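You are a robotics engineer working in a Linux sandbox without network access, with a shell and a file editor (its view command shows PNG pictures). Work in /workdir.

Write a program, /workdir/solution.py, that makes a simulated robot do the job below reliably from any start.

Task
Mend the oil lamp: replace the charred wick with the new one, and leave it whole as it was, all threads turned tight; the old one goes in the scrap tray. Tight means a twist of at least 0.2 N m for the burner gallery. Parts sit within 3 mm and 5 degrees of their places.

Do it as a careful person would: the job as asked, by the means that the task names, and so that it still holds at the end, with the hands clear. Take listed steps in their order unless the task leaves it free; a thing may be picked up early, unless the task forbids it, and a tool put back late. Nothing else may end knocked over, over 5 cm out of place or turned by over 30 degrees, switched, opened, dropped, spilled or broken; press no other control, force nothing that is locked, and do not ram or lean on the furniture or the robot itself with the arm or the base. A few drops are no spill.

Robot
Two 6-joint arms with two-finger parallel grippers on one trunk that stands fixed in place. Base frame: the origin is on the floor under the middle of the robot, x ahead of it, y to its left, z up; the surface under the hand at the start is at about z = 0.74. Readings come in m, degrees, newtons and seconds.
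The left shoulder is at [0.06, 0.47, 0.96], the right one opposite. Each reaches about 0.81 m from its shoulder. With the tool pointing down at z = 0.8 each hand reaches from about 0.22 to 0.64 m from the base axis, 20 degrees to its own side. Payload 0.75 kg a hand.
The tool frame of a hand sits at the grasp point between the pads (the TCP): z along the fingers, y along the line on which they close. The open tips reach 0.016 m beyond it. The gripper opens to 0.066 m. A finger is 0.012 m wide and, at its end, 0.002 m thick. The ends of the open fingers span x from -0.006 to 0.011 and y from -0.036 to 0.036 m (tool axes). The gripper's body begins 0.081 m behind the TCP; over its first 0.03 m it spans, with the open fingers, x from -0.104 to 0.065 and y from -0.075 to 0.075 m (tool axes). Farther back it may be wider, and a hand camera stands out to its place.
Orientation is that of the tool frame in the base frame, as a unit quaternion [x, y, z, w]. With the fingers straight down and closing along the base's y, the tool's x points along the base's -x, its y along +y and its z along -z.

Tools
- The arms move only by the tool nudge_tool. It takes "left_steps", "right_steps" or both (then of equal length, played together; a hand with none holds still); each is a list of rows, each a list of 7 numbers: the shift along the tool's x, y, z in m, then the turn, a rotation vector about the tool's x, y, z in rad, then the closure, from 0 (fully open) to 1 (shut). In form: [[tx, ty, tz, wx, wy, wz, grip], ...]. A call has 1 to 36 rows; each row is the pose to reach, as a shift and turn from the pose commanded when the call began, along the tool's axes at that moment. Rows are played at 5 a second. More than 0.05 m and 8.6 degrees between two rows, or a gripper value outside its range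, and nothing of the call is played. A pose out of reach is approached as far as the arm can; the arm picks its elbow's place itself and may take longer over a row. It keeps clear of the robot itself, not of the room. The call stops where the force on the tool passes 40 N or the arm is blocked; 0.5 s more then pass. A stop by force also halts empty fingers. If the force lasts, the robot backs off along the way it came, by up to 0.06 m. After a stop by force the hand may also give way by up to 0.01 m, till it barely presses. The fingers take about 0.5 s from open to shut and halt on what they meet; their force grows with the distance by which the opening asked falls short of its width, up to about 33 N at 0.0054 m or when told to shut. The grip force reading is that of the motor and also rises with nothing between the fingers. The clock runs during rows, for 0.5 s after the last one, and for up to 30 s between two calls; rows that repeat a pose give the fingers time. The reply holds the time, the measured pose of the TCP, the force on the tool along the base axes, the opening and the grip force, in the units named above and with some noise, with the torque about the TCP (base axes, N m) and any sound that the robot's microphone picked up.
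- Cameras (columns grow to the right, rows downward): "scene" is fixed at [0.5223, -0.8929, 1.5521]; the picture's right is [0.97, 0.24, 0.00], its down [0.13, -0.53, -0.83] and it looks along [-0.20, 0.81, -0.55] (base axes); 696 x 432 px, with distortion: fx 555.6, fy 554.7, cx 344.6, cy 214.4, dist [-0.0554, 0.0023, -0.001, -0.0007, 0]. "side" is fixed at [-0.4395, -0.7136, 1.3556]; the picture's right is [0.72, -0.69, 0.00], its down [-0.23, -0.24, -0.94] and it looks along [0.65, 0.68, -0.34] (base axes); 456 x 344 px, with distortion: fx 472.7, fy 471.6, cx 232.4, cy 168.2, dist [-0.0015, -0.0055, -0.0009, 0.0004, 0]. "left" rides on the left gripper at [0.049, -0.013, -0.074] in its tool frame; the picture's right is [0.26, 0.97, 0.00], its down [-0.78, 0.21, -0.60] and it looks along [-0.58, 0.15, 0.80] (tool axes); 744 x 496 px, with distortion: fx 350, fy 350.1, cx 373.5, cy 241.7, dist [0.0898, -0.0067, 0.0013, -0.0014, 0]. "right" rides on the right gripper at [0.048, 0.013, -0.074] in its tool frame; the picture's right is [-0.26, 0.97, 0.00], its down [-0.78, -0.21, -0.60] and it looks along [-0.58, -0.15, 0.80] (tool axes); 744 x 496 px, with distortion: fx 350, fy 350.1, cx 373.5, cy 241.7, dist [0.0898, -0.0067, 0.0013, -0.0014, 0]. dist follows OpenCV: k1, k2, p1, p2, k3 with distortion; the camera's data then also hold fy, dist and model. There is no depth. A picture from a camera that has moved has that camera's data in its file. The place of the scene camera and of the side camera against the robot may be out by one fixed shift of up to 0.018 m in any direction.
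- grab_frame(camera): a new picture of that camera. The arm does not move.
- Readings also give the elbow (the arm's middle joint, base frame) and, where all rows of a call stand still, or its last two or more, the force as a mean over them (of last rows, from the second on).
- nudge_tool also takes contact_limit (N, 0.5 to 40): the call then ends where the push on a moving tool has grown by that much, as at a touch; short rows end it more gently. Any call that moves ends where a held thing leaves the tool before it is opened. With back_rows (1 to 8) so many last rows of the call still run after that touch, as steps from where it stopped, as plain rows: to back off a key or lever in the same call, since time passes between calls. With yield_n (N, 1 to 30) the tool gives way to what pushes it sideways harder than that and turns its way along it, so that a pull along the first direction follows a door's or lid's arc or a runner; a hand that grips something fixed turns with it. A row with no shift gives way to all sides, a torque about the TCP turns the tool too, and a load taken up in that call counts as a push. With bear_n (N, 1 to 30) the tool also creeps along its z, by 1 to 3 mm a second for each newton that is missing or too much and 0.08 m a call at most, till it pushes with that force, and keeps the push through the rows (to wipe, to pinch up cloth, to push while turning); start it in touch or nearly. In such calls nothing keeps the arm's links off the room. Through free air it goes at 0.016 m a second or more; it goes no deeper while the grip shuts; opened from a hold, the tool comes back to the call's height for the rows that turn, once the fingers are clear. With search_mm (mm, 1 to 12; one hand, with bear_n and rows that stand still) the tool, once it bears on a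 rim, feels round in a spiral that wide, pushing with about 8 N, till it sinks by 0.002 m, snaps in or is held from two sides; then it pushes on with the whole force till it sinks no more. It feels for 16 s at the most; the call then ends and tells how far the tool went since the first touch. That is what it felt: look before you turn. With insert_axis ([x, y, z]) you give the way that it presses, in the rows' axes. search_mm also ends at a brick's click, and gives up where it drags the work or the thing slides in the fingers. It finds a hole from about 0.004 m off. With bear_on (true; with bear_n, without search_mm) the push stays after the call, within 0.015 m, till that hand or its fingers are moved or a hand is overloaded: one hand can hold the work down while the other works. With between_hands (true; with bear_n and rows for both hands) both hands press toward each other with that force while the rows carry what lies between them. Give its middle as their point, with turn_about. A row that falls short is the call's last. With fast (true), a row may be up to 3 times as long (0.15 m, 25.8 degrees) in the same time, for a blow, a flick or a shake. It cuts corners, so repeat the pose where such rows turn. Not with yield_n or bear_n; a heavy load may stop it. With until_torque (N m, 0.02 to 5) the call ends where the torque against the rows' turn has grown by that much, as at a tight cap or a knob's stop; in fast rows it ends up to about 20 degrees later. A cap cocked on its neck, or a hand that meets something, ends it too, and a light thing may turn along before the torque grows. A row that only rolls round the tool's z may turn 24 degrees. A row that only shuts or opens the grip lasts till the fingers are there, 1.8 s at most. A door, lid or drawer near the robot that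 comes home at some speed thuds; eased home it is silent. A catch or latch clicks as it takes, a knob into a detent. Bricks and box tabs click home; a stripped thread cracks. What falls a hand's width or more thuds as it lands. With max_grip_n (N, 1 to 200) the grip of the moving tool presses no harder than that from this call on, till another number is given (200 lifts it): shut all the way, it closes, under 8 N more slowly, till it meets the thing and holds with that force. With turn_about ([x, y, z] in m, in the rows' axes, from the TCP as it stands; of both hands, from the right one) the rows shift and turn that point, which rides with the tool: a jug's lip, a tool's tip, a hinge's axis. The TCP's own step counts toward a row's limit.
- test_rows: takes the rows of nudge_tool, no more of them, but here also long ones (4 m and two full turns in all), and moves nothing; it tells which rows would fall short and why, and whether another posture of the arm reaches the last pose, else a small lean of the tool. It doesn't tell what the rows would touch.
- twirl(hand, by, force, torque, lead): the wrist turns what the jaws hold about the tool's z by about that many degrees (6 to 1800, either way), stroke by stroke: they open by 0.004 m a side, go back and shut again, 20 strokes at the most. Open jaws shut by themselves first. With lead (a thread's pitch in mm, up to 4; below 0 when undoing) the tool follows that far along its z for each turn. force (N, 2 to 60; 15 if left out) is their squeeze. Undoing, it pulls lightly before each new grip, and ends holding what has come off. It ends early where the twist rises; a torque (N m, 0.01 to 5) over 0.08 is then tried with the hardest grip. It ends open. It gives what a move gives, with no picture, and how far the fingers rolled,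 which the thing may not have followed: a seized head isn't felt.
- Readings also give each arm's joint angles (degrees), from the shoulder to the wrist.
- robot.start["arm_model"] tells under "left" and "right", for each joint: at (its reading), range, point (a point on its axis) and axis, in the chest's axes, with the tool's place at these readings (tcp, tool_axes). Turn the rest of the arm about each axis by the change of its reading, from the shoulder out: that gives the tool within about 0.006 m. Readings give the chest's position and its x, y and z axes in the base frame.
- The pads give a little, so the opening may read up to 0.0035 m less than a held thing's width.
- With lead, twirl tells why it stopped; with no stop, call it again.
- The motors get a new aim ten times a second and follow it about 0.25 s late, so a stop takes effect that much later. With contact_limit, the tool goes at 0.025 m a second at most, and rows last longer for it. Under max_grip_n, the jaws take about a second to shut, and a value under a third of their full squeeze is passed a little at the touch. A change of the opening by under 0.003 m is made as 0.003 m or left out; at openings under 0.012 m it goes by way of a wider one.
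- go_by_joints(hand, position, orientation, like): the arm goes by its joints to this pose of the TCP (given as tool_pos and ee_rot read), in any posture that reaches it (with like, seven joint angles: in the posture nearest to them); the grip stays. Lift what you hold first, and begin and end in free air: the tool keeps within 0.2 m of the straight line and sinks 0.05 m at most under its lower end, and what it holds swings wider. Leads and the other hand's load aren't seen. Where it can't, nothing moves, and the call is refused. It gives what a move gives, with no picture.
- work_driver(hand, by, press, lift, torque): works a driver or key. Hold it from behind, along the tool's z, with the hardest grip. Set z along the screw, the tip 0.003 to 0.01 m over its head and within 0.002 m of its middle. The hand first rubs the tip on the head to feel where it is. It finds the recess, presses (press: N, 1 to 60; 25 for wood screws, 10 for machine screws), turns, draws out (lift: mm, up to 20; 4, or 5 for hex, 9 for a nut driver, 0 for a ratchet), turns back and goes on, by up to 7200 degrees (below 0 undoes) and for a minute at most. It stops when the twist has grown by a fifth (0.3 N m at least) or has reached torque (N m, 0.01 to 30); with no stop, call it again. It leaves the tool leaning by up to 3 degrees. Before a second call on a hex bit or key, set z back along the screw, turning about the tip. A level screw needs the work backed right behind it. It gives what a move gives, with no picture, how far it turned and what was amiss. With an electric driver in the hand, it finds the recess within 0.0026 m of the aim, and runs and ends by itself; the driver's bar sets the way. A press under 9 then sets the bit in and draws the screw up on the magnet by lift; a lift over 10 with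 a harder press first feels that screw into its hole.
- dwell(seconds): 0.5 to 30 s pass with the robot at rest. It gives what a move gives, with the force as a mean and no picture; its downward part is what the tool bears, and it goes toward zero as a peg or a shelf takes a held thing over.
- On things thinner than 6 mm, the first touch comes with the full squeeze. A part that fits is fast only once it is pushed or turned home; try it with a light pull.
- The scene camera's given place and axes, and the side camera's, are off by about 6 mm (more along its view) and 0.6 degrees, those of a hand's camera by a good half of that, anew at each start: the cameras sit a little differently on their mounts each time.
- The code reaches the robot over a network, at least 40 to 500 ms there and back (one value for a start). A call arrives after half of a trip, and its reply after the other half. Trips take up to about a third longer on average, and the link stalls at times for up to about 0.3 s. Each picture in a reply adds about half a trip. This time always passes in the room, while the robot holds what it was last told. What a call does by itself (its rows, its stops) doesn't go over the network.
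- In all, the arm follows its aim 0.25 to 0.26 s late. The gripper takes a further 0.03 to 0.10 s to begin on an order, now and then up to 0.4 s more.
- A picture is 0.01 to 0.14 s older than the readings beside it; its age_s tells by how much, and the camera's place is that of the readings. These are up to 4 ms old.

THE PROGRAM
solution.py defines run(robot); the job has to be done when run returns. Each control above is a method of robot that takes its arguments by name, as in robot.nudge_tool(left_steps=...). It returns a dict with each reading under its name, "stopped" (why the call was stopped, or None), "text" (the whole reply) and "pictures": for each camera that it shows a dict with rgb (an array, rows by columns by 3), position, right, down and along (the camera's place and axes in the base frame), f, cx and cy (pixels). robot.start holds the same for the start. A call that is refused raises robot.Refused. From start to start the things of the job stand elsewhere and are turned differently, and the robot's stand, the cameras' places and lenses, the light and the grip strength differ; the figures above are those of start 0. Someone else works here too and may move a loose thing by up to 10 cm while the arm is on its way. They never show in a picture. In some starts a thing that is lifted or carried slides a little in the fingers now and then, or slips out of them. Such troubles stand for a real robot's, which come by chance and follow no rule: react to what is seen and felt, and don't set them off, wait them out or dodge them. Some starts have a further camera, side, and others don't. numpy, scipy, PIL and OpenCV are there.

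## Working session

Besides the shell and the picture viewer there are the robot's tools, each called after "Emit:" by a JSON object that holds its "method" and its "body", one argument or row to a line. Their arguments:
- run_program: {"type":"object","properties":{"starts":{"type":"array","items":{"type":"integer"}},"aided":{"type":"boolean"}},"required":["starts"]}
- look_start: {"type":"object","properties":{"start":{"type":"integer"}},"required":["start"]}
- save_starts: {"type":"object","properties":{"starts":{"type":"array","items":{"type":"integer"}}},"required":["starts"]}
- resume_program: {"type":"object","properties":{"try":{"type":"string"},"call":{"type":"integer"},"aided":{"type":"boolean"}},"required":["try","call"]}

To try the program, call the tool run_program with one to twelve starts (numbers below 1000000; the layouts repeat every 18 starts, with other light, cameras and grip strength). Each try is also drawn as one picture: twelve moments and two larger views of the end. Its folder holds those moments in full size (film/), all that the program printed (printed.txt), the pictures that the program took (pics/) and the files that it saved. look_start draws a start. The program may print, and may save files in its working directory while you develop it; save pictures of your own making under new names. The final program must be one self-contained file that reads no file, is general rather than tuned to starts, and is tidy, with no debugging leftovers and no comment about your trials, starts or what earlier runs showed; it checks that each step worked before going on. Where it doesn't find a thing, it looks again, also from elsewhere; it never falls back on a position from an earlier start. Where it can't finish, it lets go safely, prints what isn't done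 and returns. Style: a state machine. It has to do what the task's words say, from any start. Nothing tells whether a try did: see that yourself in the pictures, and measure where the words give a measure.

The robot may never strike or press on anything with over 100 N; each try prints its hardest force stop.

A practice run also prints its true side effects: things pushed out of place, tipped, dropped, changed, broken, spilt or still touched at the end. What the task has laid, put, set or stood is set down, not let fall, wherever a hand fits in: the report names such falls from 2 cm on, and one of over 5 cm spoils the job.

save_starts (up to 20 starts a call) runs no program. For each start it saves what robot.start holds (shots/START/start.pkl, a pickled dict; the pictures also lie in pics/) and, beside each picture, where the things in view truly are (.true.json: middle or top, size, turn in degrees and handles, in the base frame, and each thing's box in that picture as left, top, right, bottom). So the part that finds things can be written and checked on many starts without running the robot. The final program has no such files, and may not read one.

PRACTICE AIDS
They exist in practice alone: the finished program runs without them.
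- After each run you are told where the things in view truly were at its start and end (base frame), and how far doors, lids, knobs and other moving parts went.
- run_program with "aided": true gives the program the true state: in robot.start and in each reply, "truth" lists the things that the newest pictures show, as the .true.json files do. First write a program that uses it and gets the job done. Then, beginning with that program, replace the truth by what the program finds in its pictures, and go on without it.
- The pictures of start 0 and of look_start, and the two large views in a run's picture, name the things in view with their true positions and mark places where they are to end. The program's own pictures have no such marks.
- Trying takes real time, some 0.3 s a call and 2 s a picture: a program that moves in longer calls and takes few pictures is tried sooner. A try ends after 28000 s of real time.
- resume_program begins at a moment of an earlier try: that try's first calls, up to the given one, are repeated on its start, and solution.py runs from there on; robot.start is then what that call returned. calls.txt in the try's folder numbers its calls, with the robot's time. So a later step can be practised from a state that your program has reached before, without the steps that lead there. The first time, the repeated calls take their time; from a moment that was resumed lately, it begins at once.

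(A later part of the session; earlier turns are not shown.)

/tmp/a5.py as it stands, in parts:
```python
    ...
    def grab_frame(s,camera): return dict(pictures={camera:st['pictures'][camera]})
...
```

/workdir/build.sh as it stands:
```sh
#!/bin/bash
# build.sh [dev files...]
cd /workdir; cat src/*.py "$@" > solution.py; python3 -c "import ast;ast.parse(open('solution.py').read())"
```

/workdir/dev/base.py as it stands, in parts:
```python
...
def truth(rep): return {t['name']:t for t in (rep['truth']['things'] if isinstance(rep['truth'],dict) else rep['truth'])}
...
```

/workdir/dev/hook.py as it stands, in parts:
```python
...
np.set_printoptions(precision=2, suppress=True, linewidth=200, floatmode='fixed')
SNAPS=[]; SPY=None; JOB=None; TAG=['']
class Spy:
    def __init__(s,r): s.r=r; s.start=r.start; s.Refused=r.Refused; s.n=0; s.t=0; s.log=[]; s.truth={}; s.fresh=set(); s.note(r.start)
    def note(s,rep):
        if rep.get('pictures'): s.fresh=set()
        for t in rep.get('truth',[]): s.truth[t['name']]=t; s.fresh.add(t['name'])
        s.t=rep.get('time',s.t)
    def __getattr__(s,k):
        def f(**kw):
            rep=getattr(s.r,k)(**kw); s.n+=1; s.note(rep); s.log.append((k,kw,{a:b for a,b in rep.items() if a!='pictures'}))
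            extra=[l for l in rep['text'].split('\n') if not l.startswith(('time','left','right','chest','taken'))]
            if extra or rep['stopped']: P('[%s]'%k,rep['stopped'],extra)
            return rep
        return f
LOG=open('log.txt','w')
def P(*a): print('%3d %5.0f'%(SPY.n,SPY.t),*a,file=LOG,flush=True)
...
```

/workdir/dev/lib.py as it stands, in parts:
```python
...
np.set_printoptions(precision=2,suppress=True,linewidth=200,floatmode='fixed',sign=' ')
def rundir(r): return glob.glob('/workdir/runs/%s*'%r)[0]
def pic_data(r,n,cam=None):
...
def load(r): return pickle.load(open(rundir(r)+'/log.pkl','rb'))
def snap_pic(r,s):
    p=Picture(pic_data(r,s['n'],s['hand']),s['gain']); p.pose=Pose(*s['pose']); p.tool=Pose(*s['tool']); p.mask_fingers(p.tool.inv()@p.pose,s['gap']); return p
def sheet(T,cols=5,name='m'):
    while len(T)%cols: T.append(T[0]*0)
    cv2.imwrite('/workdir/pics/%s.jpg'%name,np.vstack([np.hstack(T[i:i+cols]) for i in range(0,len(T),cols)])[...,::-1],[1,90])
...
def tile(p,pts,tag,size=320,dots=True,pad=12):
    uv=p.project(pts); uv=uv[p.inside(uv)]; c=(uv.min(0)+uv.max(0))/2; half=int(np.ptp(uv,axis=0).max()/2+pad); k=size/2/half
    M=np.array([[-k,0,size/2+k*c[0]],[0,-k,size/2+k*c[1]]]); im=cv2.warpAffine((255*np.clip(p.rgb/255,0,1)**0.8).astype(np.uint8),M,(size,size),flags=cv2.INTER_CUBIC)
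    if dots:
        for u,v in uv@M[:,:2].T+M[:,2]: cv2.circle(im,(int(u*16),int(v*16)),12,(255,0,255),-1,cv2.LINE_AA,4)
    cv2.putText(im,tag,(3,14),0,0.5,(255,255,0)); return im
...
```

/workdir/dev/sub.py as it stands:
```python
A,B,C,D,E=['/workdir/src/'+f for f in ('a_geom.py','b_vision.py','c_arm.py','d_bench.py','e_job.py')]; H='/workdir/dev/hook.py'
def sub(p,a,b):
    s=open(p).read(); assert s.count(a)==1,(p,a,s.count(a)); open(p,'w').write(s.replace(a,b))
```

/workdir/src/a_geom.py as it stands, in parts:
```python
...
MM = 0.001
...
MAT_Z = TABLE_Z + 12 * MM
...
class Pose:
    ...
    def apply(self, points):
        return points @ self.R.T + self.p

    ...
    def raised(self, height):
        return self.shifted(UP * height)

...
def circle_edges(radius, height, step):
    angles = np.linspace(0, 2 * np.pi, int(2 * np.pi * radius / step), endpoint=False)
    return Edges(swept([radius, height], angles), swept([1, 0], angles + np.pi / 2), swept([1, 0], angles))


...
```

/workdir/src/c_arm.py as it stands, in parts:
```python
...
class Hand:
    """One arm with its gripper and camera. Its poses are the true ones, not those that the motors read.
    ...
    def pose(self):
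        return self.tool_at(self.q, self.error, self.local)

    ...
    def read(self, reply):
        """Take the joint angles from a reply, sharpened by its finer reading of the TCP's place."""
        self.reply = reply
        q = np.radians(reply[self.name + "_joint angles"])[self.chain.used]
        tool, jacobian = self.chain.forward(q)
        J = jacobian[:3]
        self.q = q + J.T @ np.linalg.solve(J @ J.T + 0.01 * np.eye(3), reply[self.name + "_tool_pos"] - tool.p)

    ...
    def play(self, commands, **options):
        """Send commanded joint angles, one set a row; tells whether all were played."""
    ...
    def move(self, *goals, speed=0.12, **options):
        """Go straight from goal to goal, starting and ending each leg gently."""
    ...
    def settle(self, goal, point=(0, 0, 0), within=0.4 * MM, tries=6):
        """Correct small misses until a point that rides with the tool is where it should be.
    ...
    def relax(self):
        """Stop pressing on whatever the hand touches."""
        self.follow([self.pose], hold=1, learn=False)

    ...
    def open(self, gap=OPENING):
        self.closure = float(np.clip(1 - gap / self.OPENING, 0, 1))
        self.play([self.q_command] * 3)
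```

```bash
cd /workdir && W=200 dev/lg 016_start7 108 150; echo; W=200 dev/lg 016_start2 108 140
```

```text
108 212 go z 152.2 off [0.13 -0.05 -0.15] 0.29 W [0.52 -0.56 1.80 0.09 0.07 0.01] gap 47.9 
108 212 lower -> False
109 214 shut gap 30.4 grip 31.0 W [0.64 -1.46 10.39 0.21 0.03 0.07]
109 214 == lift flame spreader left lean 0 -> mat
110 214 go z 151.8 off [-0.04 -0.15 0.07] 0.11 W [1.30 -0.50 -0.30 -0.02 0.00 0.03] gap 30.4 
111 216 go z 154.8 off [0.12 -0.18 -0.97] 0.09 W [-0.26 0.08 -2.69 -0.04 -0.09 0.01] gap 30.4 
112 218 go z 183.5 off [0.18 0.64 -1.23] 0.22 W [0.06 -0.47 -2.46 -0.10 -0.04 -0.01] gap 30.4 
113 218 cal ok mat 61/65 lamp 136/148 sur 0 dlamp [0.16 -0.13] local [-0.05 0.01 -0.02] lamp-mat [40.23 -0.14] n 1 err 
113 218 fit flame spreader q 0.87 d [-0.35 -0.13 -0.13] axis [0.31 -0.14] rel lamp [0.55 0.66 146.16] in tool [2.43 -0.35 37.47] err [-0.45 0.66 0.16] tilt 0
113 218 fit flame spreader q 0.85 d [-0.44 -0.20 -0.13] axis [0.48 0.00] rel lamp [0.46 0.59 146.16] in tool [2.44 -0.46 37.47] err [-0.54 0.59 0.16] tilt 0
113 218 == set_down flame spreader left lean 0 -> mat
114 223 go z 62.3 off [-1.18 -0.23 -0.21] 0.15 W [0.69 -0.69 1.70 0.08 0.13 0.02] gap 30.4 
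115 223 cal ok mat 8/23 lamp 21/47 sur 7 dlamp [-0.11 0.29] local [0.17 -0.39 0.12] lamp-mat [40.16 0.23] n 1 err 
115 223 fit flame spreader q 0.84 d [0.03 -0.04 0.16] axis [-0.07 -0.06] rel lamp [-25.95 133.16 24.98] in tool [2.39 -0.39 37.31] err [2.05 0.16 0.98] tilt 0
115 223 fit flame spreader q 0.82 d [0.12 -0.09 0.12] axis [-0.21 0.02] rel lamp [-25.86 133.12 24.94] in tool [2.30 -0.42 37.35] err [2.14 0.12 0.94] tilt 0
116 225 go z 42.1 off [-0.83 -0.49 -0.23] 0.14 W [0.28 -0.70 1.40 0.05 0.10 -0.01] gap 30.4 
117 227 go z 39.9 off [0.99 0.47 0.08] 0.32 W [-0.29 0.36 1.94 0.02 0.09 0.00] gap 30.4 
118 228 go z 38.2 off [1.12 -0.14 0.67] 0.36 W [-0.37 -0.10 2.03 0.10 0.07 -0.02] gap 30.4 
119 230 go z 37.9 off [1.53 -0.25 2.69] 0.53 W [-2.25 0.69 8.81 0.04 0.07 0.00] gap 30.4 
119 230 lower -> True
120 231 go z 38.0 off [0.08 0.10 0.09] 0.03 W [0.60 -0.10 -1.00 -0.05 -0.03 -0.01] gap 30.4 
122 234 go z 61.9 off [-0.67 -0.30 -1.62] 0.18 W [-0.40 0.14 -3.19 0.00 -0.10 -0.02] gap 44.5 
124 235 cal ok mat 37/39 lamp 19/38 sur 6 dlamp [-0.36 0.43] local [-0.05 -0.34 0.07] lamp-mat [40.13 0.80] n 1 err 
124 235 fit flame spreader q 0.83 d [0.04 0.10 0.19] axis [-0.01 0.01] rel lamp [-24.73 131.32 0.19] err [1.27 -0.68 0.19] tilt 0
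124 235 == choose left lean 0 -> mat
124 235 == grasp wick tube left lean 0 -> mat
125 240 go z 163.7 off [0.30 -1.68 1.67] 0.24 W [0.51 -0.72 1.80 0.10 0.07 0.01] gap 66.1 
126 240 cal ok mat 126/126 lamp 149/161 sur 5 dlamp [0.10 -0.13] local [-0.09 0.45 -0.13] lamp-mat [40.26 0.64] n 1 err 
126 240 fit wick tube q 0.75 d [0.18 -0.16 0.18] axis [0.15 -0.02] rel lamp [0.18 -0.16 95.18] err [0.18 -0.16 0.18] tilt 0
128 243 go z 162.5 off [-0.21 0.16 0.51] 0.14 W [-3.76 3.94 -0.55 -0.05 -0.11 0.00] gap 50.9 
129 245 go z 149.6 off [0.05 -0.30 0.50] 0.05 W [0.26 -0.71 1.82 0.10 0.08 0.01] gap 50.9 
130 247 go z 136.6 off [0.05 1.79 1.01] 0.31 W [0.51 -0.90 1.53 0.06 0.10 0.03] gap 50.9 
131 249 go z 121.7 off [0.42 0.75 -0.48] 0.27 W [1.23 -0.61 1.55 0.12 0.04 0.00] gap 50.9 
131 249 lower -> False
132 251 shut gap 33.4 grip 30.9 W [1.35 -0.53 5.98 0.08 0.22 -0.03]
132 251 == lift wick tube left lean 0 -> mat
133 252 go z 121.2 off [-0.44 0.09 0.13] 0.09 W [-0.90 1.10 -1.70 -0.09 -0.06 0.02] gap 33.4 
134 254 go z 126.9 off [0.38 0.01 1.76] 0.06 W [0.14 -0.31 -2.99 -0.07 -0.08 -0.01] gap 33.4 
135 256 go z 173.8 off [-0.41 -0.13 0.77] 0.13 W [0.39 0.27 -2.88 -0.06 -0.05 0.00] gap 33.4 
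136 256 cal ok mat 56/62 lamp 114/124 sur 1 dlamp [0.10 -0.47] local [-0.13 0.04 -0.08] lamp-mat [40.36 0.17] n 1 err 
136 256 fit wick tube q 0.59 d [-0.27 -0.05 0.02] axis [-0.21 0.13] rel lamp [0.65 0.53 148.16] in tool [2.40 -0.24 25.86] err [-0.35 -0.47 1.16] tilt 0
136 256 fit wick tube q 0.57 d [-0.30 -0.04 0.13] axis [-0.22 0.19] rel lamp [0.63 0.54 148.26] in tool [2.43 -0.25 25.75] err [-0.37 -0.46 1.26] tilt 0
136 256 == set_down wick tube left lean 0 -> mat
137 261 go z 49.4 off [-1.47 1.30 -1.45] 0.53 W [0.36 -1.04 1.75 0.06 0.05 0.03] gap 33.4 
138 261 cal ok mat 55/58 lamp 36/44 sur 1 dlamp [-0.12 -0.20] local [-0.05 0.11 0.02] lamp-mat [40.33 0.01] n 1 err 
138 261 fit wick tube q 0.58 d [-0.04 0.05 0.05] axis [-0.20 -0.44] rel lamp [-99.94 136.19 23.75] in tool [2.44 -0.30 25.81] err [1.06 1.19 0.75] tilt 1
138 261 fit wick tube q 0.59 d [-0.05 0.06 0.09] axis [-0.19 -0.43] rel lamp [-99.94 136.20 23.79] in tool [2.45 -0.31 25.77] err [1.06 1.20 0.79] tilt 1
139 263 go z 31.2 off [0.26 -0.02 0.40] 0.07 W [0.68 -0.68 1.83 0.12 0.03 -0.01] gap 33.4 
140 265 go z 29.0 off [-0.38 0.14 0.23] 0.13 W [-0.04 0.96 4.70 0.02 0.03 0.04] gap 33.4 
141 266 go z 28.9 off [-0.36 0.16 2.53] 0.05 W [-2.41 3.13 15.89 0.17 0.16 -0.03] gap 33.4 
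141 266 lower -> True
142 267 go z 28.9 off [-0.04 0.05 0.01] 0.16 W [-2.80 1.60 0.90 -0.04 -0.05 -0.03] gap 33.4 
144 271 go z 63.6 off [0.92 -0.62 -0.65] 0.35 W [-0.56 0.11 -3.04 -0.05 -0.04 -0.02] gap 47.5 
146 272 cal ok mat 86/86 lamp 107/113 sur 0 dlamp [-0.10 0.04] local [-0.02 0.03 -0.00] lamp-mat [40.28 0.05] n 1 err 
146 272 fit wick tube q 0.49 d [0.86 -0.99 0.72] axis [-0.15 -0.37] rel lamp [-99.85 133.39 0.72] err [1.15 0.39 -2.28] tilt 0
146 272 == choose left lean 0 -> mat
146 272 == grasp charred wick left lean 36 -> scrap tray
147 277 go z 163.5 off [0.47 0.98 1.88] 0.32 W [0.42 -0.40 1.98 0.11 0.08 0.04] gap 65.4 
148 277 cal ok mat 61/89 lamp 35/51 sur 1 dlamp [-0.03 -0.01] local [0.04 -0.00 -0.05] lamp-mat [40.30 0.04] n 1 err 
148 277 fit charred wick q 0.20 d [-0.70 0.81 -0.23] axis [0.08 -0.04] rel lamp [-0.70 0.81 91.77] err [100.30 -132.19 91.77] tilt 0
150 280 go z 161.2 off [-0.50 0.39 -0.54] 0.31 W [1.47 -1.11 -0.83 -0.06 -0.01 0.03] gap 45.6 

108 212 cal ok mat 55/56 lamp 100/115 sur 0 dlamp [-0.03 0.37] local [0.05 -0.03 0.03] lamp-mat [39.50 0.42] n 1 err 
108 212 fit flame spreader q 0.81 d [-0.19 0.09 0.07] axis [0.72 0.15] rel lamp [0.64 -0.67 148.70] in tool [2.07 -0.09 37.65] err [-0.36 0.33 0.70] tilt 1
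108 212 fit flame spreader q 0.86 d [-0.50 -0.21 0.05] axis [1.40 0.70] rel lamp [0.33 -0.97 148.68] in tool [2.05 -0.52 37.67] err [-0.67 0.03 0.68] tilt 1
108 212 == set_down flame spreader left lean 0 -> mat
109 217 go z 61.5 off [-1.95 0.75 -1.13] 0.21 W [0.47 -0.57 1.55 0.08 0.10 0.03] gap 30.4 
110 217 cal ok mat 12/15 lamp 24/56 sur 2 dlamp [0.17 -0.13] local [-0.13 -0.03 -0.23] lamp-mat [39.57 0.26] n 1 err 
110 217 fit flame spreader q 0.82 d [0.07 -0.06 0.14] axis [-0.28 0.14] rel lamp [-26.37 134.83 23.38] in tool [2.00 -0.13 37.51] err [1.63 -0.17 0.38] tilt 1
110 217 fit flame spreader q 0.82 d [0.07 -0.16 0.16] axis [-0.32 0.34] rel lamp [-26.37 134.72 23.40] in tool [1.99 -0.24 37.49] err [1.63 -0.28 0.40] tilt 1
111 219 go z 42.1 off [-0.13 0.08 -0.46] 0.19 W [-1.18 1.16 1.57 0.07 0.11 0.02] gap 30.4 
112 220 go z 39.3 off [-0.72 -0.01 -0.49] 0.24 W [-0.68 0.61 1.40 0.12 0.07 0.03] gap 30.4 
113 222 go z 37.7 off [-0.06 0.10 0.15] 0.10 W [-1.07 0.56 2.73 -0.13 -0.13 -0.03] gap 30.4 
114 223 go z 37.6 off [-0.06 0.11 2.31] 0.11 W [-0.48 0.87 10.49 0.16 0.12 0.06] gap 30.4 
114 223 lower -> True
115 224 go z 37.6 off [0.10 0.09 -0.04] 0.07 W [-0.60 0.40 -0.70 -0.07 -0.10 0.01] gap 30.4 
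117 227 go z 63.1 off [-0.63 0.40 -0.12] 0.23 W [-0.62 0.44 -2.78 -0.06 -0.10 0.01] gap 44.4 
119 229 cal ok mat 37/39 lamp 8/29 sur 0 dlamp [0.05 -0.02] local [-0.03 -0.00 -0.09] lamp-mat [39.58 0.21] n 1 err 
119 229 fit flame spreader q 0.82 d [0.10 -0.38 0.03] axis [-0.02 0.01] rel lamp [-25.23 132.83 0.03] err [1.77 -0.17 0.03] tilt 0
119 229 == choose left lean 0 -> mat
119 229 == grasp wick tube left lean 0 -> mat
120 234 go z 161.6 off [-0.73 0.98 -0.36] 0.48 W [-0.42 0.84 1.01 0.03 0.09 0.01] gap 66.1 
121 234 cal ok mat 119/119 lamp 144/159 sur 0 dlamp [0.04 0.04] local [0.11 -0.02 0.05] lamp-mat [39.65 0.25] n 1 err 
121 234 fit wick tube q 0.73 d [-0.24 -0.02 0.04] axis [0.14 -0.02] rel lamp [-0.24 -0.02 95.04] err [-0.24 -0.02 0.04] tilt 0
123 237 go z 161.3 off [0.19 0.65 -0.20] 0.06 W [1.88 -1.67 -0.14 -0.02 -0.01 -0.01] gap 51.0 
124 239 go z 149.1 off [-0.11 -0.59 0.87] 0.21 W [0.49 -0.39 1.68 0.14 0.09 0.02] gap 51.0 
125 241 go z 135.9 off [0.64 -0.65 0.74] 0.02 W [0.38 -0.61 1.46 0.15 0.09 0.01] gap 51.0 
126 243 go z 122.6 off [0.85 0.30 0.57] 0.01 W [0.59 -0.51 1.53 0.12 0.07 -0.02] gap 51.0 
126 243 lower -> False
127 244 go z 120.9 off [-0.17 0.37 -0.16] 0.19 W [1.48 -1.34 1.09 0.06 0.12 -0.01] gap 51.0 
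128 246 shut gap 33.6 grip 22.5 W [1.62 -1.19 3.68 0.07 0.08 0.03]
128 246 == lift wick tube left lean 0 -> mat
129 247 go z 119.9 off [0.00 0.00 0.00] 0.00 W [1.80 -0.10 -0.80 -0.02 0.04 0.04] gap 33.6 
130 248 go z 124.0 off [-0.04 0.06 0.08] 0.19 W [-0.23 -0.15 -3.03 -0.14 -0.04 -0.03] gap 33.6 
131 251 go z 173.0 off [0.21 -0.41 1.16] 0.40 W [-0.24 0.08 -2.95 -0.09 -0.11 -0.02] gap 33.6 
132 251 cal ok mat 52/52 lamp 91/116 sur 1 dlamp [-0.12 0.10] local [0.06 -0.01 0.15] lamp-mat [39.53 0.37] n 1 err 
132 251 fit wick tube q 0.52 d [0.10 0.22 1.99] axis [-0.87 0.72] rel lamp [0.55 0.91 150.48] in tool [1.60 0.22 22.84] err [-0.45 -0.09 2.48] tilt 0
132 251 fit wick tube q 0.51 d [0.08 0.19 2.18] axis [-0.96 0.93] rel lamp [0.53 0.88 150.66] in tool [1.59 0.19 22.65] err [-0.47 -0.12 2.66] tilt 0
132 251 fit wick tube q 0.51 d [0.07 0.20 2.23] axis [-0.96 0.94] rel lamp [0.52 0.89 150.71] in tool [1.60 0.19 22.61] err [-0.48 -0.11 2.71] tilt 0
132 251 fit wick tube q 0.50 d [-0.60 0.77 2.48] axis [-1.01 1.56] rel lamp [0.41 0.80 151.01] in tool [1.59 0.05 22.30] err [-0.59 -0.20 3.01] tilt 0
132 251 fit wick tube q 0.42 d [0.56 -0.28 1.39] axis [1.21 -1.44] rel lamp [0.43 1.08 149.87] in tool [1.81 0.25 23.45] err [-0.57 0.08 1.87] tilt 0
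132 251 fit wick tube q 0.48 d [1.78 -2.35 -0.77] axis [-4.05 6.36] rel lamp [3.56 -3.21 147.91] in tool [-3.47 -0.18 25.45] err [2.56 -4.21 -0.09] tilt 0
132 251 fit wick tube q 0.43 d [0.46 -1.03 0.45] axis [5.80 -5.25] rel lamp [-0.43 1.23 148.98] in tool [2.48 -0.31 24.33] err [-1.43 0.23 0.98] tilt 0
132 251 fit wick tube q 0.43 d [6.26 -2.75 -3.79] axis [-9.51 8.64] rel lamp [8.97 -4.71 145.18] in tool [-8.11 2.95 28.22] err [7.97 -5.71 -2.82] tilt 0
132 251 fit wick tube q 0.35 d [1.55 -1.14 0.32] axis [7.31 -8.57] rel lamp [-0.29 2.23 149.04] in tool [3.16 0.44 24.27] err [-1.29 1.23 1.04] tilt 0
132 251 fit wick tube q 0.42 d [10.34 -6.73 -6.68] axis [-16.30 15.66] rel lamp [14.14 -9.96 142.82] in tool [-15.44 3.46 30.65] err [13.14 -10.96 -5.18] tilt 0
132 251 fit wick tube q 0.35 d [2.14 -0.37 1.34] axis [8.95 -14.12] rel lamp [-0.81 4.30 150.45] in tool [5.06 1.40 22.84] err [-1.81 3.30 2.45] tilt 0
132 251 == set_down wick tube left lean 0 -> mat
133 258 go z 45.8 off [-2.56 0.26 -2.06] 0.25 W [0.64 -0.67 1.73 0.11 0.07 0.02] gap 33.6 
134 258 cal ok mat 12/35 lamp 85/116 sur 1 dlamp [0.03 -0.09] local [-0.13 0.07 -0.07] lamp-mat [39.62 0.29] n 1 err 
134 258 fit wick tube q 0.81 d [0.26 -0.62 -2.73] axis [-0.23 -0.69] rel lamp [-100.98 136.27 20.28] in tool [0.96 0.52 25.56] err [2.02 1.27 0.28] tilt 1
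134 258 fit wick tube q 0.79 d [0.29 -0.61 -2.74] axis [-0.27 -0.74] rel lamp [-100.96 136.28 20.27] in tool [0.97 0.54 25.57] err [2.04 1.28 0.27] tilt 1
135 261 go z 29.1 off [-1.28 0.14 -1.48] 0.50 W [-0.28 -0.12 1.67 0.14 0.09 -0.03] gap 33.6 
136 262 go z 26.9 off [0.61 0.14 -0.06] 0.14 W [0.09 -0.16 1.48 0.04 0.10 0.01] gap 33.6 
137 264 go z 25.3 off [0.57 0.30 0.41] 0.26 W [0.28 -0.04 1.57 0.08 0.10 0.03] gap 33.6 
138 265 go z 24.8 off [0.42 0.21 2.02] 0.04 W [-3.39 2.93 11.60 0.08 -0.03 -0.03] gap 33.6 
138 265 lower -> True
139 266 go z 24.8 off [0.05 -0.05 -0.08] 0.05 W [-1.00 0.70 -0.40 -0.03 0.00 -0.01] gap 33.6 
```

```bash
cd /workdir && cat > /tmp/v1.py <<'E'
exec(open('/workdir/dev/lib.py').read())
T=[]
for r,ns in (('016_start2',(121,132,134)),('016_start7',(126,136,138)),('016_start4',None)):
    S,log,st=load(r)
    if ns is None:
        ns=[s['n'] for s in S if 'wick tube' in s['tag']][:3]
    for n in ns:
        s=[s for s in S if s['n']==n][-1]; p=snap_pic(r,s)
        P_,R_,_=s['things']['wick tube']; po=Pose(P_,R_)
        pts=po.apply(np.vstack([circle_edges(0.028,z,0.003).at for z in (-0.01,0.04)]))
        T.append(tile(p,pts,r[4:]+' %d'%n,size=440,dots=False))
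sheet(T,3)
for r in ('016_start2','016_start7'):
    S,log,st=load(r)
    for s in S:
        if 'wick tube' in s['tag'] :
            t=s['truth']
            print(r,s['n'],{k:(np.array(t[k]['centre'])*1e3,t[k]['foot_top_z'],t[k]['tilt'],t[k]['yaw']) for k in ('charred wick','wick tube') if k in t})
E
python3 /tmp/v1.py
```

```text
016_start2 121 {'charred wick': (array([ 360.00,  125.00,  864.00]), [0.844, 0.884], 0, -90.0), 'wick tube': (array([ 360.00,  125.00,  862.00]), [0.847, 0.878], 0, -90.0)}
016_start2 132 {'charred wick': (array([ 360.00,  125.00,  917.00]), [0.897, 0.937], 0, -90.0), 'wick tube': (array([ 361.00,  126.00,  916.00]), [0.9, 0.931], 0, -90.0)}
016_start2 134 {'charred wick': (array([ 302.00,  204.00,  769.00]), [0.739, 0.8], 99, -158.0), 'wick tube': (array([ 257.00,  260.00,  788.00]), [0.772, 0.804], 1, -133.0)}
016_start2 143 {'charred wick': (array([ 303.00,  204.00,  769.00]), [0.739, 0.8], 99, -158.0), 'wick tube': (array([ 259.00,  259.00,  767.00]), [0.752, 0.783], 0, -148.0)}
016_start7 126 {'charred wick': (array([ 360.00,  125.00,  864.00]), [0.844, 0.884], 0, -90.0), 'wick tube': (array([ 360.00,  125.00,  862.00]), [0.847, 0.878], 0, -90.0)}
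016_start7 136 {'charred wick': (array([ 361.00,  126.00,  917.00]), [0.896, 0.937], 0, -90.0), 'wick tube': (array([ 361.00,  126.00,  915.00]), [0.899, 0.931], 0, -90.0)}
016_start7 138 {'charred wick': (array([ 259.00,  260.00,  792.00]), [0.772, 0.813], 1, -148.0), 'wick tube': (array([ 259.00,  260.00,  791.00]), [0.775, 0.807], 1, -148.0)}
016_start7 146 {'charred wick': (array([ 259.00,  258.00,  772.00]), [0.752, 0.792], 0, -148.0), 'wick tube': (array([ 259.00,  258.00,  770.00]), [0.755, 0.786], 0, -148.0)}
```

View /workdir/pics/m.jpg

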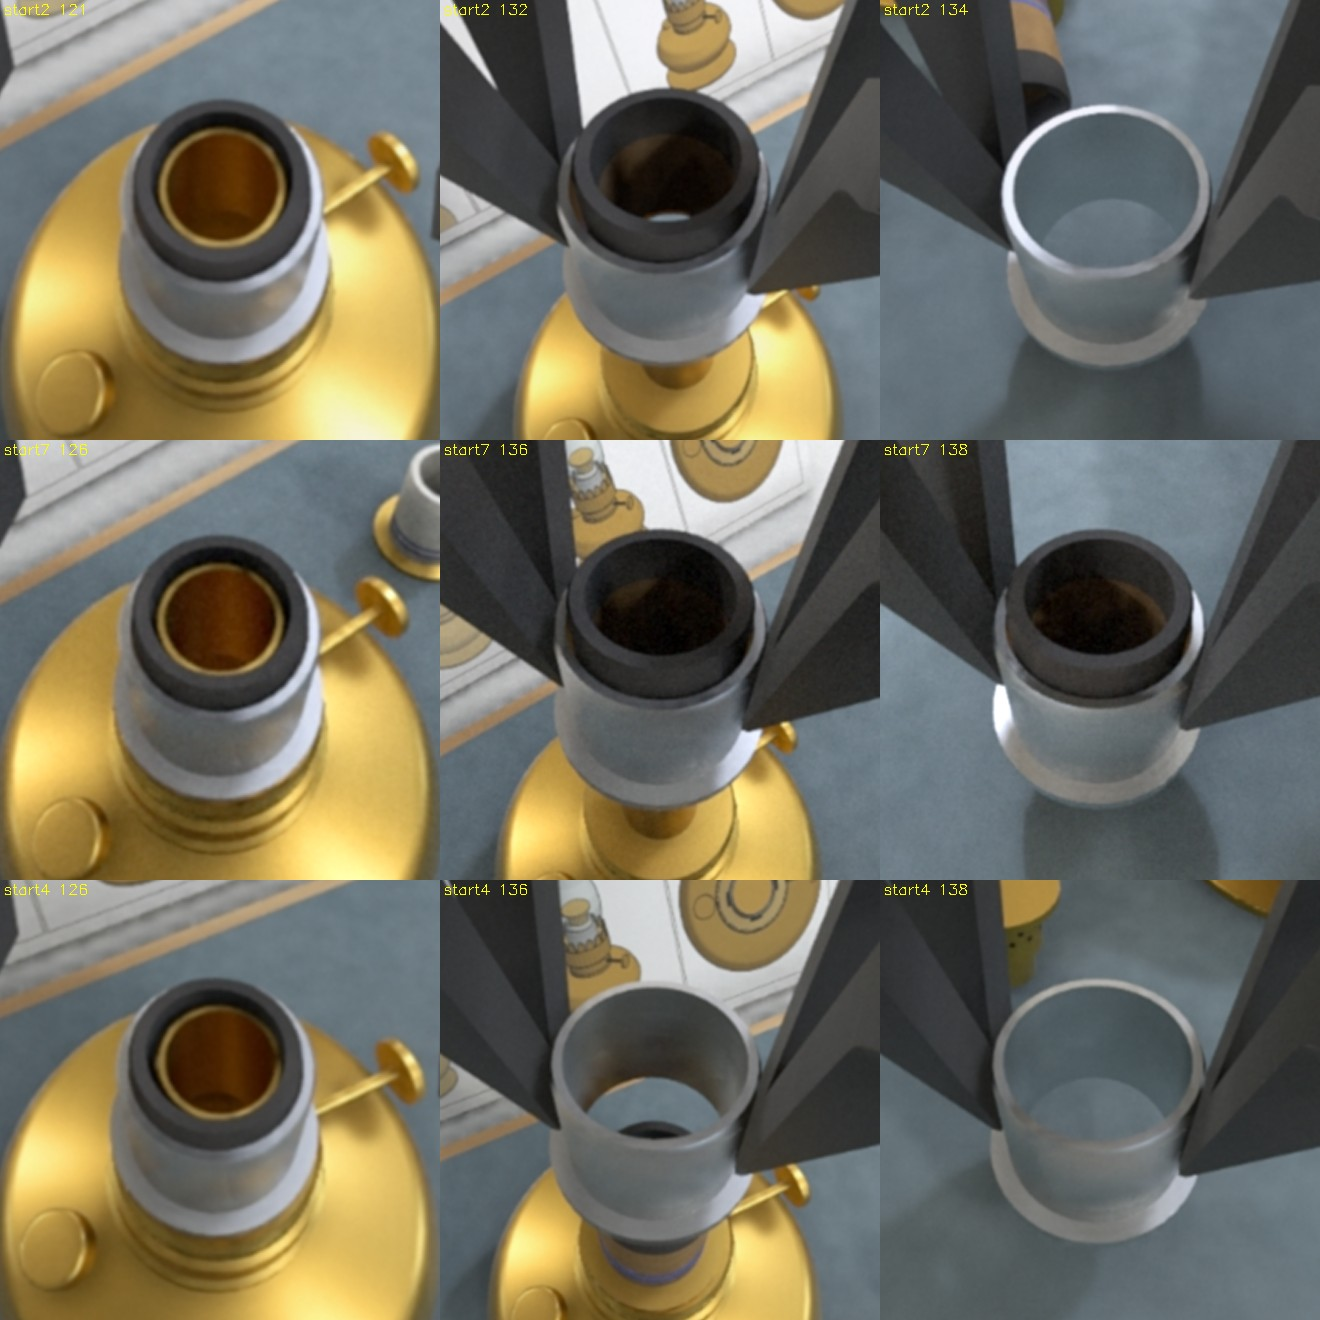

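```bash
cd /workdir && for r in 014_start0 015_start3 016_start1 016_start2 016_start4 016_start5 016_start6 016_start7 016_start8 016_start14; do echo $r; dev/lg $r | grep -m1 -B2 -A4 "== lift wick tube" | cut -c1-130 | grep -v "==\|cal"; done; head -3 runs/016_start7/calls.txt; sed -n 130,133p runs/016_start7/calls.txt | cut -c1-200; ls shots/7; ls runs/016_start7/pics | head -8
```

```text
014_start0
133 263 lower -> False
134 265 shut gap 33.4 grip 32.5 W [-0.87 0.65 3.45 -0.20 -0.09 -0.04]
135 266 go z 121.6 off [-0.06 -0.07 -0.00] 0.01 W [0.20 -1.30 -0.20 0.01 0.08 0.00] gap 33.4 
136 268 go z 126.2 off [-0.17 0.27 0.67] 0.36 W [-0.31 0.02 -3.06 -0.08 -0.06 0.00] gap 33.4 
137 270 go z 174.1 off [-0.86 0.20 0.57] 0.21 W [-0.24 0.25 -3.08 -0.10 -0.09 -0.03] gap 33.4 
015_start3
142 282 go z 122.5 off [1.02 -0.04 1.60] 0.44 W [-2.70 2.85 0.34 0.03 0.04 -0.04] gap 51.0 
143 284 shut gap 33.5 grip 31.2 W [-2.98 3.03 -0.10 0.04 0.04 -0.03]
144 285 go z 122.7 off [-0.16 0.13 0.11] 0.06 W [1.00 -1.00 -0.60 -0.01 0.00 -0.02] gap 33.5 
145 287 go z 127.5 off [-0.08 0.42 0.78] 0.13 W [-0.25 0.31 -3.17 -0.08 -0.02 0.00] gap 33.5 
146 290 go z 175.3 off [-0.19 0.01 0.69] 0.12 W [-0.13 0.09 -2.81 -0.06 -0.11 0.03] gap 33.5 
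016_start1
/workdir/runs/016_start14/log.txt:130 308 go z 122.9 off [-0.94 0.46 1.85] 0.12 W [4.55 -3.54 -0.55 0.08 0.06 -0.01] gap 50.9 
/workdir/runs/016_start14/log.txt:131 311 shut gap 33.6 grip 32.5 W [4.56 -3.93 -0.03 0.06 0.09 -0.03]
/workdir/runs/016_start14/log.txt:132 312 go z 123.3 off [0.14 0.12 0.09] 0.10 W [1.40 -2.20 -0.40 0.02 0.02 0.01] gap 33.6 
/workdir/runs/016_start14/log.txt:133 314 go z 126.8 off [-0.09 0.12 -0.49] 0.29 W [0.41 -0.25 -2.93 -0.11 -0.07 0.06] gap 33.6 
/workdir/runs/016_start14/log.txt:134 317 go z 175.0 off [0.21 0.26 -0.25] 0.13 W [0.09 -0.52 -2.42 -0.06 -0.13 -0.01] gap 33.6 
016_start2
127 244 go z 120.9 off [-0.17 0.37 -0.16] 0.19 W [1.48 -1.34 1.09 0.06 0.12 -0.01] gap 51.0 
128 246 shut gap 33.6 grip 22.5 W [1.62 -1.19 3.68 0.07 0.08 0.03]
129 247 go z 119.9 off [0.00 0.00 0.00] 0.00 W [1.80 -0.10 -0.80 -0.02 0.04 0.04] gap 33.6 
130 248 go z 124.0 off [-0.04 0.06 0.08] 0.19 W [-0.23 -0.15 -3.03 -0.14 -0.04 -0.03] gap 33.6 
131 251 go z 173.0 off [0.21 -0.41 1.16] 0.40 W [-0.24 0.08 -2.95 -0.09 -0.11 -0.02] gap 33.6 
016_start4
131 277 lower -> False
132 279 shut gap 33.8 grip 19.9 W [-0.60 0.41 3.99 0.12 0.14 -0.02]
133 280 go z 120.6 off [-0.01 -0.14 0.00] 0.01 W [2.00 -2.00 0.80 0.04 0.03 0.00] gap 33.8 
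134 282 go z 122.8 off [-1.50 -0.22 -1.85] 0.46 W [-0.37 -0.30 -2.90 -0.07 -0.07 -0.02] gap 33.8 
135 284 go z 171.9 off [-0.62 -0.26 -0.68] 0.27 W [-0.87 0.30 -2.62 -0.04 -0.07 0.02] gap 33.8 
016_start5
133 299 lower -> False
134 301 shut gap 33.5 grip 29.5 W [-0.81 1.36 2.46 -0.10 -0.12 0.04]
135 302 go z 121.3 off [0.01 -0.28 -0.01] 0.09 W [0.30 -0.60 0.00 0.00 -0.08 -0.01] gap 33.5 
136 304 go z 126.1 off [0.55 -0.14 0.78] 0.05 W [0.24 -0.48 -3.00 -0.07 -0.08 0.00] gap 33.5 
137 307 go z 172.3 off [-0.54 -0.48 -1.01] 0.11 W [-0.08 0.09 -3.16 -0.09 -0.06 -0.02] gap 33.5 
016_start6
160 337 go z 120.3 off [-0.15 0.36 -0.74] 0.17 W [3.09 -4.00 -0.33 0.06 0.02 0.02] gap 51.5 
161 339 shut gap 33.3 grip 33.0 W [1.41 -2.16 -0.24 0.00 0.02 -0.02]
162 341 go z 120.5 off [0.15 0.37 -0.30] 0.12 W [2.20 -2.30 0.50 0.03 0.07 0.00] gap 33.3 
163 342 go z 125.6 off [-0.04 0.43 1.04] 0.17 W [-0.36 -0.40 -2.78 -0.11 -0.02 0.01] gap 33.3 
164 345 go z 171.2 off [-0.77 0.01 -1.64] 0.04 W [0.08 -0.15 -2.29 -0.10 -0.10 -0.02] gap 33.3 
016_start7
131 249 lower -> False
132 251 shut gap 33.4 grip 30.9 W [1.35 -0.53 5.98 0.08 0.22 -0.03]
133 252 go z 121.2 off [-0.44 0.09 0.13] 0.09 W [-0.90 1.10 -1.70 -0.09 -0.06 0.02] gap 33.4 
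134 254 go z 126.9 off [0.38 0.01 1.76] 0.06 W [0.14 -0.31 -2.99 -0.07 -0.08 -0.01] gap 33.4 
135 256 go z 173.8 off [-0.41 -0.13 0.77] 0.13 W [0.39 0.27 -2.88 -0.06 -0.05 0.00] gap 33.4 
016_start8
160 321 go z 120.9 off [0.10 0.28 -0.16] 0.05 W [0.65 -0.88 1.89 0.11 0.08 -0.02] gap 51.0 
161 323 shut gap 33.6 grip 33.1 W [0.90 -0.63 3.43 0.19 0.03 0.04]
162 324 go z 120.6 off [-0.01 -0.03 0.22] 0.04 W [0.90 -0.40 0.00 0.03 0.03 0.02] gap 33.6 
163 326 go z 126.6 off [-0.68 0.01 2.00] 0.15 W [-0.44 0.57 -2.84 -0.06 -0.10 0.00] gap 33.6 
164 328 go z 173.6 off [-0.68 -0.27 1.18] 0.08 W [-0.68 0.37 -2.61 0.00 -0.11 0.01] gap 33.6 
016_start14
130 308 go z 122.9 off [-0.94 0.46 1.85] 0.12 W [4.55 -3.54 -0.55 0.08 0.06 -0.01] gap 50.9 
131 311 shut gap 33.6 grip 32.5 W [4.56 -3.93 -0.03 0.06 0.09 -0.03]
132 312 go z 123.3 off [0.14 0.12 0.09] 0.10 W [1.40 -2.20 -0.40 0.02 0.02 0.01] gap 33.6 
133 314 go z 126.8 off [-0.09 0.12 -0.49] 0.29 W [0.41 -0.25 -2.93 -0.11 -0.07 0.06] gap 33.6 
134 317 go z 175.0 off [0.21 0.26 -0.25] 0.13 W [0.09 -0.52 -2.42 -0.06 -0.13 -0.01] gap 33.6 
1 5.2 s nudge_tool
2 8.8 s nudge_tool
3 8.9 s grab_frame
130 247.2 s nudge_tool
131 249.2 s nudge_tool
132 251.0 s nudge_tool
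133 251.9 s nudge_tool
pics
start.pkl
000_left.json
000_left.png
000_right.json
000_right.png
000_scene.json
000_scene.png
000_side.json
000_side.pnggrep: /workdir/runs/016_start1: Is a directory
```

```bash
cd /workdir && sed -i 's|f=$(ls -d /workdir/runs/$1\*)/log.txt|f=$(ls -d /workdir/runs/$1* \| head -1)/log.txt|' dev/lg && sed -i "s|def rundir(r): return glob.glob('/workdir/runs/%s\*'%r)\[0\]|def rundir(r): return sorted(glob.glob('/workdir/runs/%s*'%r))[0]|" dev/lib.py && python3 - <<'E'
exec(open('dev/sub.py').read())
sub(H,"""    def __init__(s,r): s.r=r; s.start=r.start; s.Refused=r.Refused; s.n=0; s.t=0; s.log=[]; s.truth={}; s.fresh=set(); s.note(r.start)
""","""    def __init__(s,r):
        s.r=r; s.start=r.start; s.Refused=r.Refused; s.n=0; s.t=0; s.log=[]; s.truth={}; s.fresh=set(); s.old=[]
        if RESUME:
            import glob,json,os
            d='/workdir/runs/'+RESUME[0]; _,log,st=_pk.load(open(d+'/log.pkl','rb'))
            def pic(b): j=json.load(open(b+'.json')); j['rgb']=cv2.imread(b+'.png')[...,::-1].copy(); return j
            s.start=dict(st,pictures={k:pic(d+'/pics/000_'+k) for k in ('left','right','scene','side') if os.path.exists(d+'/pics/000_'+k+'.png')})
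            fs=sorted((f for f in glob.glob(d+'/pics/*.png') if not os.path.basename(f).startswith('000')),key=lambda f:int(os.path.basename(f).split('_')[0]))
            for k,kw,rep in log[:RESUME[1]]:
                s.old.append((k,kw,dict(rep,pictures={kw['camera']:pic(fs.pop(0)[:-4])}) if k=='grab_frame' else rep))
        s.note(s.start)
""")
sub(H,"rep=getattr(s.r,k)(**kw); s.n+=1;","""
            if s.n<len(s.old):
                assert s.old[s.n][0]==k,(s.n,k); rep=s.old[s.n][2]
                for a in kw:
                    if a.endswith('steps') and (np.shape(kw[a])!=np.shape(s.old[s.n][1][a]) or abs(np.array(kw[a])-s.old[s.n][1][a]).max()>3e-4): P('REPLAY DIFFERS')
            else: rep=getattr(s.r,k)(**kw)
            s.n+=1;""")
sub(H,"SNAPS=[];","RESUME=None; SNAPS=[];")
s=open(H).read().replace("            \n            if s.n<len","            if s.n<len"); open(H,'w').write(s)
E
cat > dev/x1.py <<'E'

RESUME=('016_start7',131)
_shut=Hand.shut
def _exp(h):
    if SPY.n<RESUME[1]: return _shut(h)
    base=h.pose
    def z(): 
        SPY.grab_frame(camera='left'); return [(k,SPY.truth[k]['foot_top_z'][0],SPY.truth[k]['centre'][:2],SPY.truth[k]['yaw']) for k in ('wick tube','charred wick')]
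    for dz,force in ((0,200),(0,200),(0,8),(0,200),(0,14),(6,200),(0,200),(12,200),(0,200),(-3,200)):
        if SPY.n>RESUME[1]: h.settle(base.raised(dz*MM),within=0.5*MM); h.move(base.raised(dz*MM),speed=0.02)
        h.closure=1.0; h.play([h.q_command]*8,max_grip_n=force)
        start=h.pose; h.relax(); h.move(start.raised(15*MM),speed=0.03)
        print(dz,force,'tipz %.1f'%((start.p[2]-MAT_Z)*1e3),'gap',h.gap,h.reply['left_finger_force'],z())
        h.move(start.raised(3*MM),speed=0.02); h.move(start,speed=0.02,learn=False); h.relax(); h.open(0.051)
    raise SystemExit
Hand.shut=_exp
E
./build.sh dev/hook.py dev/x1.py; grep -n "def f" -A10 dev/hook.py | head -20
```

```text
24:        def f(**kw):
25-            if s.n<len(s.old):
26-                assert s.old[s.n][0]==k,(s.n,k); rep=s.old[s.n][2]
27-                for a in kw:
28-                    if a.endswith('steps') and (np.shape(kw[a])!=np.shape(s.old[s.n][1][a]) or abs(np.array(kw[a])-s.old[s.n][1][a]).max()>3e-4): P('REPLAY DIFFERS')
29-            else: rep=getattr(s.r,k)(**kw)
30-            s.n+=1; s.note(rep); s.log.append((k,kw,{a:b for a,b in rep.items() if a!='pictures'}))
31-            extra=[l for l in rep['text'].split('\n') if not l.startswith(('time','left','right','chest','taken'))]
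32-            if extra or rep['stopped']: P('[%s]'%k,rep['stopped'],extra)
33-            return rep
34-        return f
```

Emit:
{"method": "resume_program", "body": {
  "try": "016_start7",
  "call": 131,
  "aided": true
}}

```text
start 7: the program ran to its end; ended at 416 s after 111 calls; force stops 0; side effects: none; picture: runs/017_start7/film.png
truly, at the start (base frame, m): new wick middle [0.395, 0.001, 0.772], turned 20.0 degrees; wick tube middle [0.36, 0.125, 0.862], turned -90.0 degrees; flame spreader middle [0.36, 0.125, 0.882], turned -90.0 degrees; lamp chimney middle [0.36, 0.125, 0.926], turned -90.0 degrees; burner gallery middle [0.36, 0.125, 0.856], turned -90.0 degrees; charred wick middle [0.36, 0.125, 0.864], turned -90.0 degrees; lamp scrap top [0.39, -0.125, 0.756], turned -90.0 degrees; oil lamp middle [0.36, 0.125, 0.816], turned -90.0 degrees; scrap tray middle [0.39, -0.125, 0.761], turned -90.0 degrees; parts board middle [0.32, 0.125, 0.746], turned -90.0 degrees; leaflet middle [0.595, 0.1, 0.873], turned -88.0 degrees
truly, at the end (base frame, m): new wick middle [0.395, 0.001, 0.772], turned 20.0 degrees; wick tube middle [0.362, 0.125, 0.862], turned -86.0 degrees; flame spreader middle [0.334, 0.257, 0.768], turned -48.0 degrees; lamp chimney middle [0.408, 0.392, 0.822], turned -54.0 degrees; burner gallery middle [0.409, 0.257, 0.768], turned 75.0 degrees; charred wick middle [0.361, 0.125, 0.864], turned -94.0 degrees; lamp scrap top [0.39, -0.125, 0.756], turned -90.0 degrees; oil lamp middle [0.361, 0.125, 0.816], turned -90.0 degrees; parts board middle [0.32, 0.125, 0.746], turned -90.0 degrees; leaflet middle [0.595, 0.1, 0.873], turned -88.0 degrees; scrap tray middle [0.39, -0.125, 0.761], turned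 -90.0 degrees
0 200 tipz 118.9 gap 0.0334 30.1 [('wick tube', 0.863, [0.361, 0.125], -90.0), ('charred wick', 0.86, [0.361, 0.125], -90.0)]
0 200 tipz 120.7 gap 0.0334 31.0 [('wick tube', 0.862, [0.36, 0.127], -90.0), ('charred wick', 0.844, [0.36, 0.126], -90.0)]
0 8 tipz 122.3 gap 0.0342 9.0 [('wick tube', 0.862, [0.361, 0.124], -89.0), ('charred wick', 0.844, [0.361, 0.125], -90.0)]
0 200 tipz 121.2 gap 0.0334 31.3 [('wick tube', 0.862, [0.361, 0.125], -86.0), ('charred wick', 0.844, [0.361, 0.125], -88.0)]
0 14 tipz 122.3 gap 0.0334 14.7 [('wick tube', 0.862, [0.361, 0.125], -86.0), ('charred wick', 0.844, [0.361, 0.125], -88.0)]
6 200 tipz 130.0 gap 0.0334 30.9 [('wick tube', 0.863, [0.361, 0.126], -86.0), ('charred wick', 0.844, [0.361, 0.126], -88.0)]
0 200 tipz 124.1 gap 0.0334 30.5 [('wick tube', 0.864, [0.36, 0.125], -86.0), ('charred wick', 0.844, [0.361, 0.126], -88.0)]
12 200 tipz 132.7 gap 0.0334 31.3 [('wick tube', 0.863, [0.36, 0.126], -87.0), ('charred wick', 0.844, [0.361, 0.126], -90.0)]
0 200 tipz 123.3 gap 0.0334 31.3 [('wick tube', 0.863, [0.361, 0.126], -87.0), ('charred wick', 0.844, [0.361, 0.126], -90.0)]
-3 200 tipz 119.0 gap 0.0334 30.6 [('wick tube', 0.863, [0.362, 0.124], -86.0), ('charred wick', 0.844, [0.362, 0.125], -91.0)]
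calls 242 time 415.8 cpu 12
```

```bash
cd /workdir && grep -c DIFFERS runs/017_start7/log.txt; dev/lg 017_start7 130 142; cat > dev/x1.py <<'E'

RESUME=('016_start7',131)
_shut=Hand.shut
def _exp(h):
    if SPY.n<RESUME[1]: return _shut(h)
    def z(tag): 
        SPY.grab_frame(camera='left'); print(tag,'tcp %.1f'%((h.pose.p[2]-MAT_Z)*1e3),'gap',h.gap,h.reply['left_finger_force'],[(SPY.truth[k]['foot_top_z'][0],SPY.truth[k]['centre'][:2],SPY.truth[k]['yaw']) for k in ('wick tube','charred wick')])
    h.closure=1.0; h.play([h.q_command]*8,max_grip_n=200); z('shut')
    start=h.pose; h.relax(); h.move(start.raised(12*MM),speed=0.03); z('up')
    for f in (22,16,12,9,6,4):
        h.play([h.q_command]*10,max_grip_n=f); z(f)
    raise SystemExit
Hand.shut=_exp
E
./build.sh dev/hook.py dev/x1.py
```

```text
0
130 247 go z 136.6 off [0.05 1.79 1.01] 0.31 W [0.51 -0.90 1.53 0.06 0.10 0.03] gap 50.9 
131 249 go z 121.7 off [0.42 0.75 -0.48] 0.27 W [1.23 -0.61 1.55 0.12 0.04 0.00] gap 50.9 
131 249 lower -> False
133 263 go z 119.1 off [-0.59 0.21 0.20] 0.17 W [-0.40 0.80 -1.10 -0.10 -0.05 0.03] gap 33.4 
134 265 go z 134.9 off [-0.04 0.35 1.07] 0.11 W [0.24 -0.12 -2.85 -0.07 -0.06 0.02] gap 33.4 
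136 267 go z 119.8 off [-0.91 0.17 -2.09] 0.32 W [-0.67 1.22 0.69 -0.09 -0.07 0.02] gap 33.4 
137 268 go z 119.4 off [0.79 -0.13 0.52] 0.20 W [0.11 -0.55 1.71 0.12 0.04 0.02] gap 33.4 
138 269 go z 119.5 off [-0.93 -0.04 0.10] 0.27 W [0.00 -0.70 -1.00 0.09 0.08 0.00] gap 33.4 
140 272 go z 122.2 off [-0.11 1.00 0.51] 0.11 W [-3.43 3.60 -0.39 -0.07 -0.07 -0.01] gap 51.7 
141 273 go z 122.3 off [-0.41 0.10 0.09] 0.18 W [-0.29 1.18 -0.81 0.03 0.10 -0.01] gap 51.7 
142 275 go z 122.6 off [1.08 0.17 0.94] 0.42 W [-1.75 2.39 0.44 0.03 0.05 0.00] gap 51.7 
```

Emit:
{"method": "resume_program", "body": {
  "try": "016_start7",
  "call": 131,
  "aided": true
}}

```text
start 7: the program ran to its end; ended at 282 s after 17 calls; force stops 0; side effects: lamp tube is still touched; picture: runs/018_start7/film.png
truly, at the start (base frame, m): new wick middle [0.395, 0.001, 0.772], turned 20.0 degrees; wick tube middle [0.36, 0.125, 0.862], turned -90.0 degrees; flame spreader middle [0.36, 0.125, 0.882], turned -90.0 degrees; lamp chimney middle [0.36, 0.125, 0.926], turned -90.0 degrees; burner gallery middle [0.36, 0.125, 0.856], turned -90.0 degrees; charred wick middle [0.36, 0.125, 0.864], turned -90.0 degrees; lamp scrap top [0.39, -0.125, 0.756], turned -90.0 degrees; oil lamp middle [0.36, 0.125, 0.816], turned -90.0 degrees; scrap tray middle [0.39, -0.125, 0.761], turned -90.0 degrees; parts board middle [0.32, 0.125, 0.746], turned -90.0 degrees; leaflet middle [0.595, 0.1, 0.873], turned -88.0 degrees
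truly, at the end (base frame, m): new wick middle [0.395, 0.001, 0.772], turned 20.0 degrees; wick tube middle [0.361, 0.123, 0.881], turned -90.0 degrees; flame spreader middle [0.334, 0.257, 0.768], turned -48.0 degrees; lamp chimney middle [0.408, 0.392, 0.822], turned -54.0 degrees; burner gallery middle [0.409, 0.257, 0.768], turned 75.0 degrees; charred wick middle [0.361, 0.124, 0.864], turned -89.0 degrees; lamp scrap top [0.39, -0.125, 0.756], turned -90.0 degrees; oil lamp middle [0.36, 0.125, 0.816], turned -90.0 degrees; parts board middle [0.32, 0.125, 0.746], turned -90.0 degrees; leaflet middle [0.595, 0.1, 0.873], turned -88.0 degrees; scrap tray middle [0.39, -0.125, 0.761], turned -90.0 degrees
shut tcp 118.8 gap 0.0334 31.1 [(0.847, [0.36, 0.125], -90.0), (0.844, [0.36, 0.125], -90.0)]
up tcp 131.8 gap 0.0334 31.3 [(0.86, [0.361, 0.125], -90.0), (0.857, [0.361, 0.125], -90.0)]
22 tcp 133.5 gap 0.0338 19.0 [(0.861, [0.361, 0.124], -90.0), (0.858, [0.361, 0.124], -90.0)]
16 tcp 134.6 gap 0.0338 15.9 [(0.862, [0.361, 0.124], -90.0), (0.844, [0.36, 0.124], -89.0)]
12 tcp 135.4 gap 0.0338 13.2 [(0.863, [0.361, 0.124], -90.0), (0.844, [0.361, 0.124], -89.0)]
9 tcp 136.4 gap 0.0338 9.8 [(0.864, [0.361, 0.123], -90.0), (0.844, [0.361, 0.124], -89.0)]
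6 tcp 137.4 gap 0.0342 6.2 [(0.865, [0.361, 0.123], -90.0), (0.844, [0.361, 0.124], -89.0)]
4 tcp 137.9 gap 0.0346 3.8 [(0.866, [0.361, 0.123], -90.0), (0.844, [0.361, 0.124], -89.0)]
calls 148 time 281.4 cpu 11
```

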